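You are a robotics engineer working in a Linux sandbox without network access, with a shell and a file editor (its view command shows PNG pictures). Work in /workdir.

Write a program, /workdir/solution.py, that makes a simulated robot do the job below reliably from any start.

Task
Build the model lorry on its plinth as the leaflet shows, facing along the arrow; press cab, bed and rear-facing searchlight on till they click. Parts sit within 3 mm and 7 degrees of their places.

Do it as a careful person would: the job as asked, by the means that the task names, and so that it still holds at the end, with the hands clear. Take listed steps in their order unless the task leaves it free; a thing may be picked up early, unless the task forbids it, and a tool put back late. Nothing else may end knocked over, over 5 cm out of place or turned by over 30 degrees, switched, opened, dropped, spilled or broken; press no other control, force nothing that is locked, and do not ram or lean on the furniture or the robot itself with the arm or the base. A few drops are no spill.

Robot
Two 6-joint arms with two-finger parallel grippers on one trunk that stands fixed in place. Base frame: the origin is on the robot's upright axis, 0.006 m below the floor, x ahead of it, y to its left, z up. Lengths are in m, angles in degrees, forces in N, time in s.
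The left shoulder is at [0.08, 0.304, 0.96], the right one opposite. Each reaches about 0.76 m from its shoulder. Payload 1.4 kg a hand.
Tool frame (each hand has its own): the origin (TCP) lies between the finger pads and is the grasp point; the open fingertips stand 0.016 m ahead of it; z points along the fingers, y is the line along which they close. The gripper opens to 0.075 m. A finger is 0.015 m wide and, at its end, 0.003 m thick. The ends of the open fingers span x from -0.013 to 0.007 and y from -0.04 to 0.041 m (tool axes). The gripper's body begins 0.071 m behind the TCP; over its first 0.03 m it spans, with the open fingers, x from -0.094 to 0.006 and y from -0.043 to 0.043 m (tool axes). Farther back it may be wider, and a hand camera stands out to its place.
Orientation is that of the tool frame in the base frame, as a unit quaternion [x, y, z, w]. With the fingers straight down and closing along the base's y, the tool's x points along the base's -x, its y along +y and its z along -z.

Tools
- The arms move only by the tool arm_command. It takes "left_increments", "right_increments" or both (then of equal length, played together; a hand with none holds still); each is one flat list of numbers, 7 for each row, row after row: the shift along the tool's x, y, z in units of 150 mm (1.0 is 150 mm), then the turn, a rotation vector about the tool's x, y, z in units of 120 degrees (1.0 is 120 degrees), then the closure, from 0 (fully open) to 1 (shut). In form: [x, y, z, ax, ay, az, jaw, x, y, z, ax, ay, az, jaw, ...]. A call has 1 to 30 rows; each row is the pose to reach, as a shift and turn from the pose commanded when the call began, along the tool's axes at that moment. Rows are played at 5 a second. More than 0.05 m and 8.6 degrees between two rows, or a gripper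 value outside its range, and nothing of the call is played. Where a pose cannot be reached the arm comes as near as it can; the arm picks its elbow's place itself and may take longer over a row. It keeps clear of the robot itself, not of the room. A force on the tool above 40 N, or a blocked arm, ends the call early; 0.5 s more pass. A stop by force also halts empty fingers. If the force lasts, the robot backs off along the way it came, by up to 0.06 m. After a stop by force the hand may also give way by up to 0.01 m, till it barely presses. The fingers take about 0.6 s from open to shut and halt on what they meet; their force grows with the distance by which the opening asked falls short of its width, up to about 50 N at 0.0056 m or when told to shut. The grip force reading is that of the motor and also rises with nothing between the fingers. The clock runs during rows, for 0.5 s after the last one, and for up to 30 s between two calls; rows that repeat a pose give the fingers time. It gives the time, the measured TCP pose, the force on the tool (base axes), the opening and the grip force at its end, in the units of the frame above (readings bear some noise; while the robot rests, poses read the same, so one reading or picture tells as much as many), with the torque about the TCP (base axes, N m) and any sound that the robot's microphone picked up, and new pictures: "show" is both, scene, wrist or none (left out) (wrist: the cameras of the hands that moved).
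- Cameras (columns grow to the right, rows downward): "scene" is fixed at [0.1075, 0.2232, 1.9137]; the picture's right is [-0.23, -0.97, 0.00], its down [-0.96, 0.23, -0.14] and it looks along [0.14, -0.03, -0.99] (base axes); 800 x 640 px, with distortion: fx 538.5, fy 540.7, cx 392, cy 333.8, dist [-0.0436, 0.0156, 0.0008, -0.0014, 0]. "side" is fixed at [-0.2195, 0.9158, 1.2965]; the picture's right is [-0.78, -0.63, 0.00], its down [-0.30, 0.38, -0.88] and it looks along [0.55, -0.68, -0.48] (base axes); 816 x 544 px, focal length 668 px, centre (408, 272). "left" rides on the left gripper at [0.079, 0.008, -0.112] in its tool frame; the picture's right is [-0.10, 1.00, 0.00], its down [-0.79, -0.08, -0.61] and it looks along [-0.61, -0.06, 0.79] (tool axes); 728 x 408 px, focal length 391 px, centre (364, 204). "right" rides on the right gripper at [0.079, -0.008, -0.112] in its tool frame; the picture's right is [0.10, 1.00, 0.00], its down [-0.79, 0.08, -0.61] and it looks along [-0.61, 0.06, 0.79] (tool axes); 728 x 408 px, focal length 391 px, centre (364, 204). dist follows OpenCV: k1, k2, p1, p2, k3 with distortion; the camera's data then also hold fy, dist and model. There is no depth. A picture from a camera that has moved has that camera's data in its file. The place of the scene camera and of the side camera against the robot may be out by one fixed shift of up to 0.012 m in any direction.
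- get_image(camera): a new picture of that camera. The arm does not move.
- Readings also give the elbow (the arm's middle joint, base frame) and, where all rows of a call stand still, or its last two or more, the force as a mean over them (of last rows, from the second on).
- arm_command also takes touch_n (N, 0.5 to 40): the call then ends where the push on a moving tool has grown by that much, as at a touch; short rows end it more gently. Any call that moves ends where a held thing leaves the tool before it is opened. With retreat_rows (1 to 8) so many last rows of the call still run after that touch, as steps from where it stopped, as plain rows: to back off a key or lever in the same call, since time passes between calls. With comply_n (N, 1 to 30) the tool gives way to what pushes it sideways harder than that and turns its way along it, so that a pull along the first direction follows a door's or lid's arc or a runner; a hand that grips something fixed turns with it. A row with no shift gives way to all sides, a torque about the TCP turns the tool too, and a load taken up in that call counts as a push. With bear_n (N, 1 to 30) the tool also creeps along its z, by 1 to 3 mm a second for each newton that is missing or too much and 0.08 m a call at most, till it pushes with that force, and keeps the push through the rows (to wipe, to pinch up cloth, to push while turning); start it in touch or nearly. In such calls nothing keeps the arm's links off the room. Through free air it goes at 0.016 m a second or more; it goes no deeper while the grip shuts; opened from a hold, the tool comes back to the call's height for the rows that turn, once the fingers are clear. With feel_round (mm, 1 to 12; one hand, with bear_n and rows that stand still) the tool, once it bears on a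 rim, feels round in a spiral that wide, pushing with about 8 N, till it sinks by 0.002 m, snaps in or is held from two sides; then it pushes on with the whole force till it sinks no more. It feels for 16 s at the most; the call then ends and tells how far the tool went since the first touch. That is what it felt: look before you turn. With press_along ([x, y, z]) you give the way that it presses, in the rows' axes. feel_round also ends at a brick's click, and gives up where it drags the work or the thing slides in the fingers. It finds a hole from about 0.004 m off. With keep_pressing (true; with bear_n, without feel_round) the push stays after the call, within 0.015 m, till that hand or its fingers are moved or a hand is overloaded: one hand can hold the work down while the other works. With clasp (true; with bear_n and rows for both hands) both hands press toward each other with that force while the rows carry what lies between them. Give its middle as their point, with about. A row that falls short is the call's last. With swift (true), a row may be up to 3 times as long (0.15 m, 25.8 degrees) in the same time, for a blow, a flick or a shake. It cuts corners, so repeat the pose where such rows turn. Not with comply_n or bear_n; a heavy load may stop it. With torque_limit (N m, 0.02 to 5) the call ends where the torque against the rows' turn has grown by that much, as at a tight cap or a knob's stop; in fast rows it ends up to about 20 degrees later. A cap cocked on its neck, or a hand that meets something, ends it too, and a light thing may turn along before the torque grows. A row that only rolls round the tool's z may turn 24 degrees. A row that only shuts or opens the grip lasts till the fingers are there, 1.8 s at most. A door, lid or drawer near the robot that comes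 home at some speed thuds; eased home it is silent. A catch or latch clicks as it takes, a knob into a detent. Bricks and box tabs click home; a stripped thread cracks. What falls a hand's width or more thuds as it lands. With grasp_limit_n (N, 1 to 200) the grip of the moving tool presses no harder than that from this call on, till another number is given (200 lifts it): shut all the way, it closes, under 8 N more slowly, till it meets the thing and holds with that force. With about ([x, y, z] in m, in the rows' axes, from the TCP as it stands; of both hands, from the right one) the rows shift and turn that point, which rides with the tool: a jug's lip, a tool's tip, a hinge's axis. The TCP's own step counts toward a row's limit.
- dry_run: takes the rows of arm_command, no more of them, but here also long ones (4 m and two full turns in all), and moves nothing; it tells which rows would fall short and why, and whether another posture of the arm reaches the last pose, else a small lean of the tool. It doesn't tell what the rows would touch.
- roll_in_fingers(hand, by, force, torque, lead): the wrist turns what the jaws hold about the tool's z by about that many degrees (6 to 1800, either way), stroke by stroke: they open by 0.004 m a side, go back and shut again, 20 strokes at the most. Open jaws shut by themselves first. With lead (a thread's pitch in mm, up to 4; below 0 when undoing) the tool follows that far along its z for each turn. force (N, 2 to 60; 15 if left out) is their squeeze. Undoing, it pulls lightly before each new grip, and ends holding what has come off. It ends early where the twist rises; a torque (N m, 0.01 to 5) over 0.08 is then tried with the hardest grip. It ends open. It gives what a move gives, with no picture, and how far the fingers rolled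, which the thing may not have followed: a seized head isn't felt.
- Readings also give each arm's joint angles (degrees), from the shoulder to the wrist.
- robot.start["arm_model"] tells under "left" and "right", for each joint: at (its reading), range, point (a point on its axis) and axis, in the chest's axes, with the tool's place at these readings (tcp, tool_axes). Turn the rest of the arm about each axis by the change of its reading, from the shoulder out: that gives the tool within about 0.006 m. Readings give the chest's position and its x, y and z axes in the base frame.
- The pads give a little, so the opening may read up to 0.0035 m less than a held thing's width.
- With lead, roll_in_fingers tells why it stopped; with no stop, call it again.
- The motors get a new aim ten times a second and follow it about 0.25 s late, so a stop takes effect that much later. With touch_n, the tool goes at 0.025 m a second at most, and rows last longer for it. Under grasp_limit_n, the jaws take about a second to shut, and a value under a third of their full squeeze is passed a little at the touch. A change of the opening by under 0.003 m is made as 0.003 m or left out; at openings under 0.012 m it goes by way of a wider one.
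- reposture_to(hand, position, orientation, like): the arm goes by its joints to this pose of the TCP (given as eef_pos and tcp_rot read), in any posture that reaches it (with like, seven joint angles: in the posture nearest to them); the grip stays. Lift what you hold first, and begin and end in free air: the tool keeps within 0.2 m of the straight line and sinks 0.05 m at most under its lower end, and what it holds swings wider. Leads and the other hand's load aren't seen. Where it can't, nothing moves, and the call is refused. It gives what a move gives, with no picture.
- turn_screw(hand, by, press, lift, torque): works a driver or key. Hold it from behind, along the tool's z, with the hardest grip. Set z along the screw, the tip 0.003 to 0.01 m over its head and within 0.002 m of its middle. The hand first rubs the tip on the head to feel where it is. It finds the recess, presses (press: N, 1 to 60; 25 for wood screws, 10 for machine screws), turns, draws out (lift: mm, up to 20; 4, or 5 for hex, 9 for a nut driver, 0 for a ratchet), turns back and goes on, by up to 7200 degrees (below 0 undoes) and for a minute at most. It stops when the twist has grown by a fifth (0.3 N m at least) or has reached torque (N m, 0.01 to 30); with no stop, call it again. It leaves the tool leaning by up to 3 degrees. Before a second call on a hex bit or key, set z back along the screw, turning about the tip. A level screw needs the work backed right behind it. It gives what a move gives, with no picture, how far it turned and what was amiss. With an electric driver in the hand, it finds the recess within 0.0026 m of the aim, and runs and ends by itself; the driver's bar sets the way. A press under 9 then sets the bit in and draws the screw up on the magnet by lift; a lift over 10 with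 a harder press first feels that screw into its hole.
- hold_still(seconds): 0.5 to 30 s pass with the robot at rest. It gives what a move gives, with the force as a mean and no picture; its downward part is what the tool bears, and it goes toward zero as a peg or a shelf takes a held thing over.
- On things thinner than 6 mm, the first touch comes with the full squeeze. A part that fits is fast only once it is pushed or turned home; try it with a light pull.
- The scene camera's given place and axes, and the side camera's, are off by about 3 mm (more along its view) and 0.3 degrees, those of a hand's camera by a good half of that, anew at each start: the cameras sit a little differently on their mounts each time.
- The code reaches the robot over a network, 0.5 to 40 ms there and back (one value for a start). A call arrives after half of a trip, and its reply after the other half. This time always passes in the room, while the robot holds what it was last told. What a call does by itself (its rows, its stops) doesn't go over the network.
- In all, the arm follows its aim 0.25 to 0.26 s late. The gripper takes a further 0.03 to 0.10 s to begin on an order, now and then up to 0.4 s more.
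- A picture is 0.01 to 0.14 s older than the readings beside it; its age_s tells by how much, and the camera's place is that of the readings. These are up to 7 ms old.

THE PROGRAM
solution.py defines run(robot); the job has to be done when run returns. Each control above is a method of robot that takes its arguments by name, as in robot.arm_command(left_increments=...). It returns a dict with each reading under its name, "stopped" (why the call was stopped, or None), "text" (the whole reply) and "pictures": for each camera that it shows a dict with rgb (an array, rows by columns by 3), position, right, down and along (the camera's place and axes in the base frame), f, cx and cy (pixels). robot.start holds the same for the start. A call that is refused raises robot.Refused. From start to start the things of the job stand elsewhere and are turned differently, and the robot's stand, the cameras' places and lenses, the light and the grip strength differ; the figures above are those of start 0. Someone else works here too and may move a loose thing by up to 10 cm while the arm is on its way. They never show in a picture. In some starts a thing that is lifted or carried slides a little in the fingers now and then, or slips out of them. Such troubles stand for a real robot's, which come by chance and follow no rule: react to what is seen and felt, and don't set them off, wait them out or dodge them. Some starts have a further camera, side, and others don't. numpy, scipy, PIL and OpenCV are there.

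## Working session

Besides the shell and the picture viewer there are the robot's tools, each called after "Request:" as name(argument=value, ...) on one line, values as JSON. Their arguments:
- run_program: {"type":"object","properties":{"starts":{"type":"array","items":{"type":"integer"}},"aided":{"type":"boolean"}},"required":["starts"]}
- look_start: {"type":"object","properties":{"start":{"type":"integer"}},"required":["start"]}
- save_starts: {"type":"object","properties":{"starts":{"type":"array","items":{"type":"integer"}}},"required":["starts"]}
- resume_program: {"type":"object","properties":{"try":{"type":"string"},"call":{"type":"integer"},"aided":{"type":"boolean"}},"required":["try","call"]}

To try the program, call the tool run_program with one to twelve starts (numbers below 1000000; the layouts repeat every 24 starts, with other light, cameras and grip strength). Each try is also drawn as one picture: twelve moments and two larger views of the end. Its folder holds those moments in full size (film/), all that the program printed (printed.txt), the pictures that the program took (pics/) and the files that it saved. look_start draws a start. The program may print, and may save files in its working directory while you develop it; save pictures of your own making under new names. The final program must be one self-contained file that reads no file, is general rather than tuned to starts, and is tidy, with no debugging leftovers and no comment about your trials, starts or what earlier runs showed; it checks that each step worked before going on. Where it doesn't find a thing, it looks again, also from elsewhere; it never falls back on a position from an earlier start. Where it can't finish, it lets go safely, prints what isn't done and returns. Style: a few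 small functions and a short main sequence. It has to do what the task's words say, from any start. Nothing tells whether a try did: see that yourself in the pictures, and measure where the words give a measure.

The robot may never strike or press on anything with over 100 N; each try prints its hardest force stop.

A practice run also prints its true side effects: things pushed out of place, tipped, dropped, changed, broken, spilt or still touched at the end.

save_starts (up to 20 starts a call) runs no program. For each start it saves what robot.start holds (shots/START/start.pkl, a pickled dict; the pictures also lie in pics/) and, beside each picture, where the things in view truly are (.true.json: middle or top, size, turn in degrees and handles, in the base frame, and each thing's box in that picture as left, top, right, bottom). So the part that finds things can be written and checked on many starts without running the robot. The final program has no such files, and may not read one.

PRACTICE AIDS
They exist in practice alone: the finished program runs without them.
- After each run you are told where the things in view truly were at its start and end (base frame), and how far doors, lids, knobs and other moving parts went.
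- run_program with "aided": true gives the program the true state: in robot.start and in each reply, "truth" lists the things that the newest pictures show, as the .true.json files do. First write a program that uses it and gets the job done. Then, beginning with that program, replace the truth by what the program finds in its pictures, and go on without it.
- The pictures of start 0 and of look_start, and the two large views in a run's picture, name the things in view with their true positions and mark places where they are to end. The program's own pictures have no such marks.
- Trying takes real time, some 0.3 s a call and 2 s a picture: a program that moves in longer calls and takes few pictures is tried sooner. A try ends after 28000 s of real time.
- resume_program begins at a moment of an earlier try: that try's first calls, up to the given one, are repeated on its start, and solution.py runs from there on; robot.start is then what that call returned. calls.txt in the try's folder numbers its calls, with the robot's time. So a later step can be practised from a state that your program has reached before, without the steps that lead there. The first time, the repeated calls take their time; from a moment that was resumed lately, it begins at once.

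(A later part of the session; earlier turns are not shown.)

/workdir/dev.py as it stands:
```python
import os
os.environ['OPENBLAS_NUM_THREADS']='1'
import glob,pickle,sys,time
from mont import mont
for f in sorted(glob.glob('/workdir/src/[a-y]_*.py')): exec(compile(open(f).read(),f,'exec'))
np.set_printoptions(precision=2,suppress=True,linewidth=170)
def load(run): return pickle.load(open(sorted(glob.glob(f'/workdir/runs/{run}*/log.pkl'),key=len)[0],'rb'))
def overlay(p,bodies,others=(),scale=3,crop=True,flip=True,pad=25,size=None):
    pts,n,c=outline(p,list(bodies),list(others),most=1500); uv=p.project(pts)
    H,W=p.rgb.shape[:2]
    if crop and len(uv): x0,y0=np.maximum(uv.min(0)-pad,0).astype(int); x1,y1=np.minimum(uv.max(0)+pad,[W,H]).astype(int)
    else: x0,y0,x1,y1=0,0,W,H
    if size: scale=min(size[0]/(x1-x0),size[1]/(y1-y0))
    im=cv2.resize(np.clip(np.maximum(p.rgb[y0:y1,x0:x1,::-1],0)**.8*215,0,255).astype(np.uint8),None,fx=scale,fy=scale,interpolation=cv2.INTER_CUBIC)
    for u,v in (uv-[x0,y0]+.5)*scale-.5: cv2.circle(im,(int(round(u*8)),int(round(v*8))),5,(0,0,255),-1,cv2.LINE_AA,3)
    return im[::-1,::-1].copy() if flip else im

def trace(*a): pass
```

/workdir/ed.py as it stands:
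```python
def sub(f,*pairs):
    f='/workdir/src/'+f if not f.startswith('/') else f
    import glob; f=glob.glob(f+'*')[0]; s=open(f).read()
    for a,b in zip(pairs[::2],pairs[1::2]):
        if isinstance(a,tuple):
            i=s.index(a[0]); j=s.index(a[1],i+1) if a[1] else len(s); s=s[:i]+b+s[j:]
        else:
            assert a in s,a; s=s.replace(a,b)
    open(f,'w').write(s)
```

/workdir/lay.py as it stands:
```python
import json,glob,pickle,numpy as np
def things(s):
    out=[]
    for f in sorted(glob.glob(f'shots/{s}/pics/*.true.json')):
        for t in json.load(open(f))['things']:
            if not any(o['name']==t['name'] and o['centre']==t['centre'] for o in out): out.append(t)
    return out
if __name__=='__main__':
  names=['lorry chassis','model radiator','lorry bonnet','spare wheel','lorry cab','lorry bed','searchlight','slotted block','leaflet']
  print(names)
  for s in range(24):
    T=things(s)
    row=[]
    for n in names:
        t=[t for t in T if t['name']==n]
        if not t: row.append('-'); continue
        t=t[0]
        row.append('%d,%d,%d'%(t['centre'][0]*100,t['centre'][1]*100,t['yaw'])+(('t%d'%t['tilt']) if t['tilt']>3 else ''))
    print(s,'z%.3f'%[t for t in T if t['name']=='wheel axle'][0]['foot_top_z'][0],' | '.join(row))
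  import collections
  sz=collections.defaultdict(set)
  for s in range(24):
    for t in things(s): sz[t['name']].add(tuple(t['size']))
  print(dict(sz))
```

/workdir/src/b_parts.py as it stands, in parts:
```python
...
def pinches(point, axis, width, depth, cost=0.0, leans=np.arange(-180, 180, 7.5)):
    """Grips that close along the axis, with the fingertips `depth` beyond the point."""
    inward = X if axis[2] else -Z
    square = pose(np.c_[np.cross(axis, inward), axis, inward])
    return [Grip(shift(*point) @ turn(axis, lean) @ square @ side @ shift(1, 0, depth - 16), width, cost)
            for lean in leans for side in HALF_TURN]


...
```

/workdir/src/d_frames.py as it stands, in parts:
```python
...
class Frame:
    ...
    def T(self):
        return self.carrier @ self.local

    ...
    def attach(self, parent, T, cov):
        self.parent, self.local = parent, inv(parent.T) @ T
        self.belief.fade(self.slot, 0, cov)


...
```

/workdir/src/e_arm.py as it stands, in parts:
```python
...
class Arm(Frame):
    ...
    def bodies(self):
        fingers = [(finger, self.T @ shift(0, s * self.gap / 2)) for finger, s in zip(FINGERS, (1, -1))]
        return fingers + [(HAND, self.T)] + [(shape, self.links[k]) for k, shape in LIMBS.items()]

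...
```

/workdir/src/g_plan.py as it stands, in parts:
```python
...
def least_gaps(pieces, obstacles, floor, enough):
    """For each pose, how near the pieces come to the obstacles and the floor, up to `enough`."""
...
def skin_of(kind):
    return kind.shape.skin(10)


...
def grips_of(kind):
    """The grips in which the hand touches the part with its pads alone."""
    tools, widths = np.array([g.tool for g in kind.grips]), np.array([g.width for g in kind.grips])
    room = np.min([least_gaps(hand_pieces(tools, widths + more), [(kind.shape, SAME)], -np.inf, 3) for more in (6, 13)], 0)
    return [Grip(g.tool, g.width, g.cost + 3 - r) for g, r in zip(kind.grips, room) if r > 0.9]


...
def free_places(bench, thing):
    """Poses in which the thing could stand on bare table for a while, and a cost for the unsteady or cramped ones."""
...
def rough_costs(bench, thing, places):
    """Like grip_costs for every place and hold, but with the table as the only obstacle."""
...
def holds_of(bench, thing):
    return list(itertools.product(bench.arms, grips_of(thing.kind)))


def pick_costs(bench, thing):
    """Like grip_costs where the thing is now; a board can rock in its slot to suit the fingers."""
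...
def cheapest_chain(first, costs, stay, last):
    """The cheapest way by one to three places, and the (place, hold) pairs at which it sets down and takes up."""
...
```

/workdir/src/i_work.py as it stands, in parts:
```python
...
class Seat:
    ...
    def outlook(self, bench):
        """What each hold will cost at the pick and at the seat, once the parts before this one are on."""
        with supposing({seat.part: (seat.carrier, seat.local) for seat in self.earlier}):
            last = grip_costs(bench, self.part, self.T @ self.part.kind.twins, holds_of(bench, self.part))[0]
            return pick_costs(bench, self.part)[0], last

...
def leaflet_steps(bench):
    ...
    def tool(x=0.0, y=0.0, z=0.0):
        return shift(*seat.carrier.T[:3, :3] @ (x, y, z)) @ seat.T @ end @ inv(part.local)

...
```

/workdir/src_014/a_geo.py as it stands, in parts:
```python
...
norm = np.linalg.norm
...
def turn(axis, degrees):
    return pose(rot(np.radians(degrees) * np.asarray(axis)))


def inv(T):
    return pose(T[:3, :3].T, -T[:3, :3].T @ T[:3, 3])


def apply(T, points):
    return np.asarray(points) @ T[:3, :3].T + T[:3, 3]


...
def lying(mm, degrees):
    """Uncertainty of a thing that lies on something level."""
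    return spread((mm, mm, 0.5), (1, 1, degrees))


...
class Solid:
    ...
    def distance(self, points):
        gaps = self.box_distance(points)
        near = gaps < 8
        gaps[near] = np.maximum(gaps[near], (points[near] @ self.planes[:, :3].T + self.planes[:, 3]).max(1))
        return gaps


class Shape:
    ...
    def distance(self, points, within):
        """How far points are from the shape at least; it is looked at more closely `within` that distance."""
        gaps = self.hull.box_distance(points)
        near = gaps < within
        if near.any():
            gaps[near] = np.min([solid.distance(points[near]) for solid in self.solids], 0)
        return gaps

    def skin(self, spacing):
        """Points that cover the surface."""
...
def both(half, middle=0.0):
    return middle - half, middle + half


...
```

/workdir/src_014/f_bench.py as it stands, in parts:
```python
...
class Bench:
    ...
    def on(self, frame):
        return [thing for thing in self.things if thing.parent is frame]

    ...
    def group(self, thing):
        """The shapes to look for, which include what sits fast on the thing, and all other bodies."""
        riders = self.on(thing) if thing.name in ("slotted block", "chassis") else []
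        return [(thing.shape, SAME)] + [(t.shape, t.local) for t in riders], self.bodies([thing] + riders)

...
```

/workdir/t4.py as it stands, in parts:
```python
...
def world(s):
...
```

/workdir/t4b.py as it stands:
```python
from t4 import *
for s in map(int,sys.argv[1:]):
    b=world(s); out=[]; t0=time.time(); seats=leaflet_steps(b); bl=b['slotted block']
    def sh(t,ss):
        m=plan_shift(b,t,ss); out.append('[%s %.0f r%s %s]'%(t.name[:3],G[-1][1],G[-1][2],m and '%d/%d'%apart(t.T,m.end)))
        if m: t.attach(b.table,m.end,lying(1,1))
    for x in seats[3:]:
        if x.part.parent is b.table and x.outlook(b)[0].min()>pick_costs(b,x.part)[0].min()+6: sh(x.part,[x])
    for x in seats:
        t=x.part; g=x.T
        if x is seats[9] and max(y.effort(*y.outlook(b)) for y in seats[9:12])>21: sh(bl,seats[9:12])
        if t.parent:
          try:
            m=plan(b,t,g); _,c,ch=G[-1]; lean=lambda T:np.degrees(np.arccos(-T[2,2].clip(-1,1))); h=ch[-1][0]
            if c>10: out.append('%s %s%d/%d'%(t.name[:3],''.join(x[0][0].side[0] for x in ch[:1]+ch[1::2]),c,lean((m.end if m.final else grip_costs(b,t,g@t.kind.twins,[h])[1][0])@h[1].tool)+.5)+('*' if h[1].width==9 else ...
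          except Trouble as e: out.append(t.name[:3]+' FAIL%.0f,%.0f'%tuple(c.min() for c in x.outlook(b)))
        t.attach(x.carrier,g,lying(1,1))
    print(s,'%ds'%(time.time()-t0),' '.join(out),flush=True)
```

View /workdir/v/a.png

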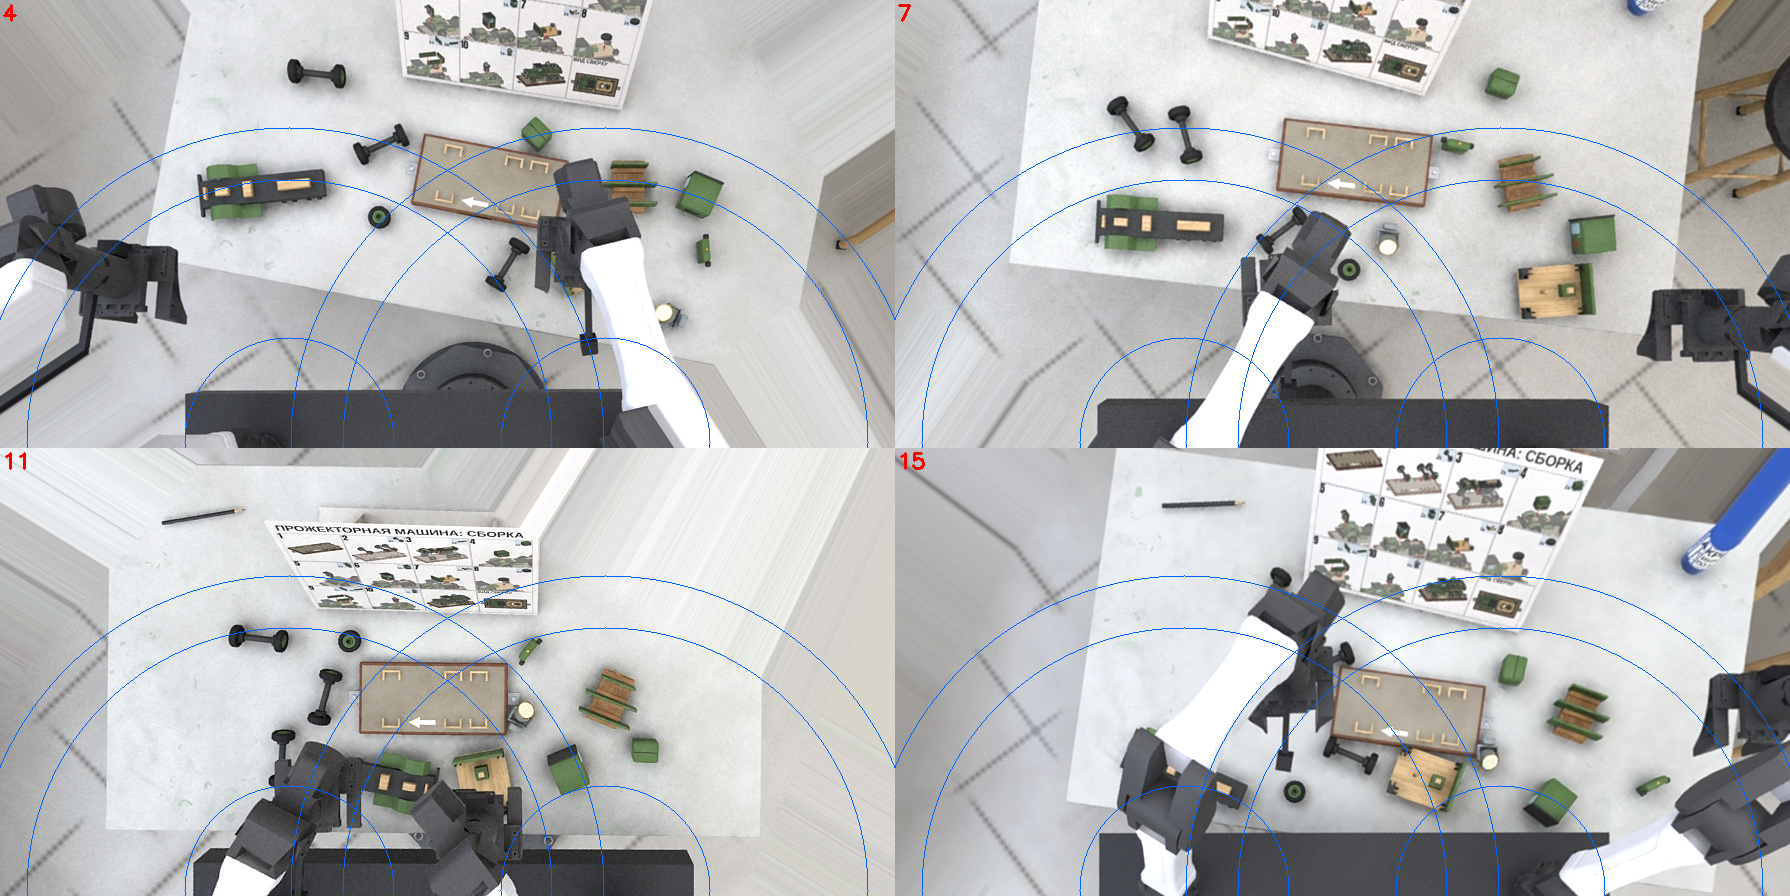

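```bash
cd /workdir && python3 - <<'E'
from ed import sub
sub('b_',"grips = pinches((0, 0, 29), Y, 42, 10) + pinches((0, 0, 6), X, 24, 4, 2)",
"grips = pinches((0, 0, 29), Y, 42, 10) + pinches((0, 0, 6), X, 24, 4, 2) + pinches((0, 0, 36), Y, 42, 1.5, 5)")
E
cat > t10.py <<'E'
from t4 import *
for s in (11,15):
    b=world(s); t=b['searchlight']; seats=leaflet_steps(b)
    print(s,(inv(b['plinth'].T)@t.T)[:3,3].round(1), 'gap',b['plinth'].shape.distance(apply(inv(b['plinth'].T)@t.T,skin_of(t.kind)),30).min(), pick_costs(b,t)[0].min(), seats[-1].outlook(b)[0].min())
for s,n,k in ((4,'chassis',3),(7,'radiator',5)):
    b=world(s); t=b[n]; seats=leaflet_steps(b)
    for x in seats[:k]: x.part.attach(x.carrier,x.T,lying(1,1))
    first,last=seats[k].outlook(b); H=holds_of(b,t)
    for nm,c in (('first',first),('last',last)):
        print(s,nm,[(H[i][0].side[0],H[i][1].width,tuple(H[i][1].tool[:3,2].round(1)),round(c[i])) for i in np.argsort(c)[:6] if np.isfinite(c[i])])
    P,stay=free_places(b,t); C=rough_costs(b,t,P)
    a=(C+first).min(1); z=(C+last).min(1)
    print(len(P),np.isfinite(a).sum(),np.isfinite(z).sum(),np.isfinite(a+z).sum(), cheapest_chain(first,C,stay+4,last)[0])
E
python3 t10.py
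```

```text
11 [-171.5   53.9   -0.1] gap 0.13663695640176599 8.620896175961551 inf
15 [-173.3   49.2   -0. ] gap -5.411337295378713 8.999590319377706 12.333395062153178
4 first [('l', 50, (np.float64(0.0), np.float64(0.0), np.float64(-1.0)), 2), ('l', 50, (np.float64(0.0), np.float64(0.0), np.float64(-1.0)), 2), ('l', 50, (np.float64(-0.1), np.float64(0.0), np.float64(-1.0)), 2), ('l', 50, (np.float64(-0.1), np.float64(0.0), np.float64(-1.0)), 2), ('l', 50, (np.float64(0.1), np.float64(0.0), np.float64(-1.0)), 2), ('l', 50, (np.float64(0.1), np.float64(0.0), np.float64(-1.0)), 2)]
4 last [('r', 50, (np.float64(0.4), np.float64(0.0), np.float64(-0.9)), 3), ('r', 50, (np.float64(0.5), np.float64(0.0), np.float64(-0.9)), 3), ('r', 50, (np.float64(0.6), np.float64(0.0), np.float64(-0.8)), 4), ('r', 50, (np.float64(0.5), np.float64(0.0), np.float64(-0.9)), 4), ('r', 50, (np.float64(0.7), np.float64(0.0), np.float64(-0.7)), 4), ('r', 50, (np.float64(0.6), np.float64(0.0), np.float64(-0.8)), 5)]
178 69 0 0 inf
7 first [('r', 42.2, (np.float64(0.5), np.float64(0.0), np.float64(-0.9)), 3), ('r', 42.2, (np.float64(0.4), np.float64(0.0), np.float64(-0.9)), 4), ('r', 42.2, (np.float64(0.6), np.float64(0.0), np.float64(-0.8)), 4), ('r', 42.2, (np.float64(0.7), np.float64(0.0), np.float64(-0.7)), 5), ('r', 14.8, (np.float64(0.0), np.float64(0.7), np.float64(-0.7)), 6), ('r', 42.2, (np.float64(0.8), np.float64(0.0), np.float64(-0.6)), 6)]
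7 last [('l', 9, (np.float64(0.0), np.float64(-0.9), np.float64(-0.4)), 20), ('r', 9, (np.float64(0.0), np.float64(-0.9), np.float64(-0.4)), 20), ('r', 9, (np.float64(0.0), np.float64(-1.0), np.float64(-0.3)), 22), ('l', 9, (np.float64(0.0), np.float64(-1.0), np.float64(-0.3)), 22)]
1358 181 0 0 inf
```

```bash
cd /workdir && python3 - <<'E'
from ed import sub
sub('b_',"grips += [grip for y in both(27) for grip in pinches((5.6, y, 25.8), X, 9, 3, 9)]",
"grips += [grip for y in both(27.2) for grip in pinches((5.6, y, 22), X, 9, 0, 9)]")
sub('g_',("    spots = random.uniform((200","def rough_costs"),'''    turned = np.array([turn(Z, yaw) @ rest for yaw in range(0, 360, 5) for rest, _ in rests])
    places, costs = np.resize(turned, (20000, 4, 4)), np.resize([cost for _, cost in rests], 20000)
    places[:, :3, 3] += random.uniform((200, -600, 0), (680, 600, 0), (len(places), 3)) + bench.table.T[2, 3] * Z
    inside = random.permutation(np.nonzero((bench.ground @ places[:, [0, 1, 3], 3].T).max(0) < -20)[0])
    places, costs = places[inside], costs[inside]
    points = np.concatenate([apply(local, shape.skin(25)) for shape, local in bench.group(thing)[0]])
    room = least_gaps([(points, places, 0)], bench.bodies([thing, *bench.on(thing), *bench.arms]), -np.inf, 60)
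    free = np.nonzero(room > 16)[0][:max(300, 250000 // len(thing.kind.twins) // len(grips_of(thing.kind)))]
    corners = (places[free] @ np.c_[points, np.ones(len(points))].T)[:, [0, 1, 3]]
    overhang = np.maximum((bench.ground @ corners).max((1, 2)), 0)
    return places[free], costs[free] + 30 / room[free] + (overhang / 15) ** 2 + norm(places[free, :3, 3] - thing.centre, axis=1) / 400


''')
E
python3 t10.py | grep -v "first\|last"; (python3 t4b.py 4 7 11 15 0 1 2 3 5 6 8 9 > /tmp/a.txt & python3 t4b.py 10 12 13 14 16 17 18 19 20 21 22 23 > /tmp/b.txt; wait); cat /tmp/a.txt /tmp/b.txt
```

```text
11 [-171.5   53.9   -0.1] gap 0.13663695640176599 8.620896175961551 inf
15 [-173.3   49.2   -0. ] gap -5.411337295378713 8.999590319377706 12.333395062153178
1553 701 14 14 17.655817291421382
1116 163 206 78 42.29319576174034
4 6s axl l15/42 cha lr17/23 bon r12/36 rad r10/45 cab rr17/60 spa r11/33
7 7s cha lr17/44 bon r15/54 rad rl41/40* cab rr17/59 spa r10/25 sid r16/59 tai r10/32 sea r10/37
11 7s [sea 25 r1 76/101] rad rl15/7
15 7s cab rr17/60 sea rr33/45
0 6s bon rl12/9 rad l10/37 sid l19/9 tai r14/52
1 7s rad ll14/1 cab r12/44
2 6s rad rl16/7 cab rr19/61 spa l10/28 tai r10/11
3 23s cab r10/67 bed rl10/8 [slo 39 r14 332/65] sea rl18/15
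5 4s axl l10/20
6 22s rad rl15/0 [slo 37 r16 230/50]
8 7s rad rl16/1 sea r12/83
9 7s bed rr13/14 spa l13/34 tai r12/21 sea rr18/44
10 24s cab rr17/60 [slo 29 r15 313/19] sea r10/75
12 5s bon r15/48 cab rr16/60 spa l11/32 tai r15/0
13 6s cab rrr40/68 sea r10/68
14 7s bon rl13/8 rad rl15/0 sid r12/50 sid r10/40 tai r12/40 sea rl17/0
16 6s rad r10/37 sea rr19/45
17 8s rad rl16/1 sea rr18/45
18 10s [spa 21 r1 306/85] rad rl18/16 sea rr18/52
19 4s axl l11/50 cha r11/51 sea r11/44
20 9s cha lr13/7 cab r10/45 sea rr18/45
21 5s cab rr16/60 sid r10/20 tai r19/31
22 5s rad rl19/23 cab r10/60 sid r11/40 sea r13/38
23 5s tai r15/1
```

```bash
cd /workdir && ls runs | tail -10; ls runs/014_start5 | head -20; cat sm.py; cat ins.py; cat lg.py; tail -30 runs/014_start5/printed.txt | cut -c1-300
```

```text
013_start2
013_start9
014_start0
014_start1
014_start14
014_start19
014_start2
014_start5
014_start8
014_start9
calls.txt
data.pkl
film
film.png
log.txt
ov
pics
printed.txt
solution.py
import sys,re,glob
for f in sorted(glob.glob(f'/workdir/runs/{int(sys.argv[1]):03d}_start*/log.txt'),key=lambda f:int(f.split('start')[1].split('/')[0])):
    o=[];n=0
    for l in open(f):
        w=l.split()
        if ' LOWERED' in l: n=int(re.search(r' (\d) \[',l)[1])
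        elif ' PLACED' in l: o.append('%s%s%s'%(w[3][:3],w[0],'(%d)'%n if n else '')); n=0
        elif 'heard:' in l: o.append({'snap':'+'}.get(w[-1],w[-1].upper()+w[0]))
        elif 'TROUBLE' in l: o.append('T'+w[0])
        elif 'END' in l: o.append('END %s %ss cpu%s'%(w[0],w[1],w[-1]))
    print(f.split('start')[1].split('/')[0]+':',' '.join(o).replace('+ ','+'))
import sys,re,glob
for f in sorted(glob.glob(f'/workdir/runs/{int(sys.argv[1]):03d}_start*/log.txt'),key=lambda f:int(f.split('start')[1].split('/')[0])):
    o=[];n=0;k=0
    for l in open(f):
        w=l.split()
        if len(w)<3: continue
        if w[2]=='gripped': n=0
        if w[2]=='settle': n+=1
        if w[2] in('sunk','shaken','bore','LOWERED','PLACED'):
            v=[float(x) for x in re.findall(r'\[([^\[\]]*)\]',l)[-1].split()]; o.append(w[2][:2]+' '+' '.join('%g'%x for x in (v if w[2] in('sunk','LOWERED','PLACED') else v[:3])))
            if w[2] in ('LOWERED','PLACED'):
                if re.search(sys.argv[2],l) and k<int(sys.argv[3]): print(f.split('start')[1].split('/')[0],w[0],'s%d'%n,' | '.join(o)); k+=1
                o=[];n=0
import sys,re
# lg.py run from to [all]
run=sys.argv[1]; a=int(sys.argv[2]) if len(sys.argv)>2 else 0; b=int(sys.argv[3]) if len(sys.argv)>3 else 99999; full=len(sys.argv)>4
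r,s=run.split('_'); n=0
for l in open(f'/workdir/runs/{int(r):03d}_start{s}/log.txt'):
    m=re.match(r' *(\d+) +(\d+) (.*)',l)
    if not m: 
        if b==99999 and (not l.startswith(' ') or 'File' in l): print(l.rstrip()[:160])
        continue
    if not a<=int(m[1])<=b: continue
    t=re.sub(r'\s+',' ',m[3]).replace('[ ','[').replace(' ]',']').replace('. ',' ').replace('.]',']').strip()
    if t.startswith('settle') and not full: n+=1; continue
    if t.startswith('see') and not full:
        v=re.search(r'([01]\.\d\d) \d+ \[(.*)\]',t); x=[abs(float(k)) for k in v[2].split()]
        if float(v[1])>=.5 and max(x)<3: continue
    if t.startswith('find') and not full and float(re.search(r'(-?\d\.\d\d)|$',t)[1] or 0)>.35: continue
    if 'bottle' in t: continue
    print(m[1],('(s%d) '%(n-1) if n>1 else '')+t[:200]); n=0
Not done: nothing
```

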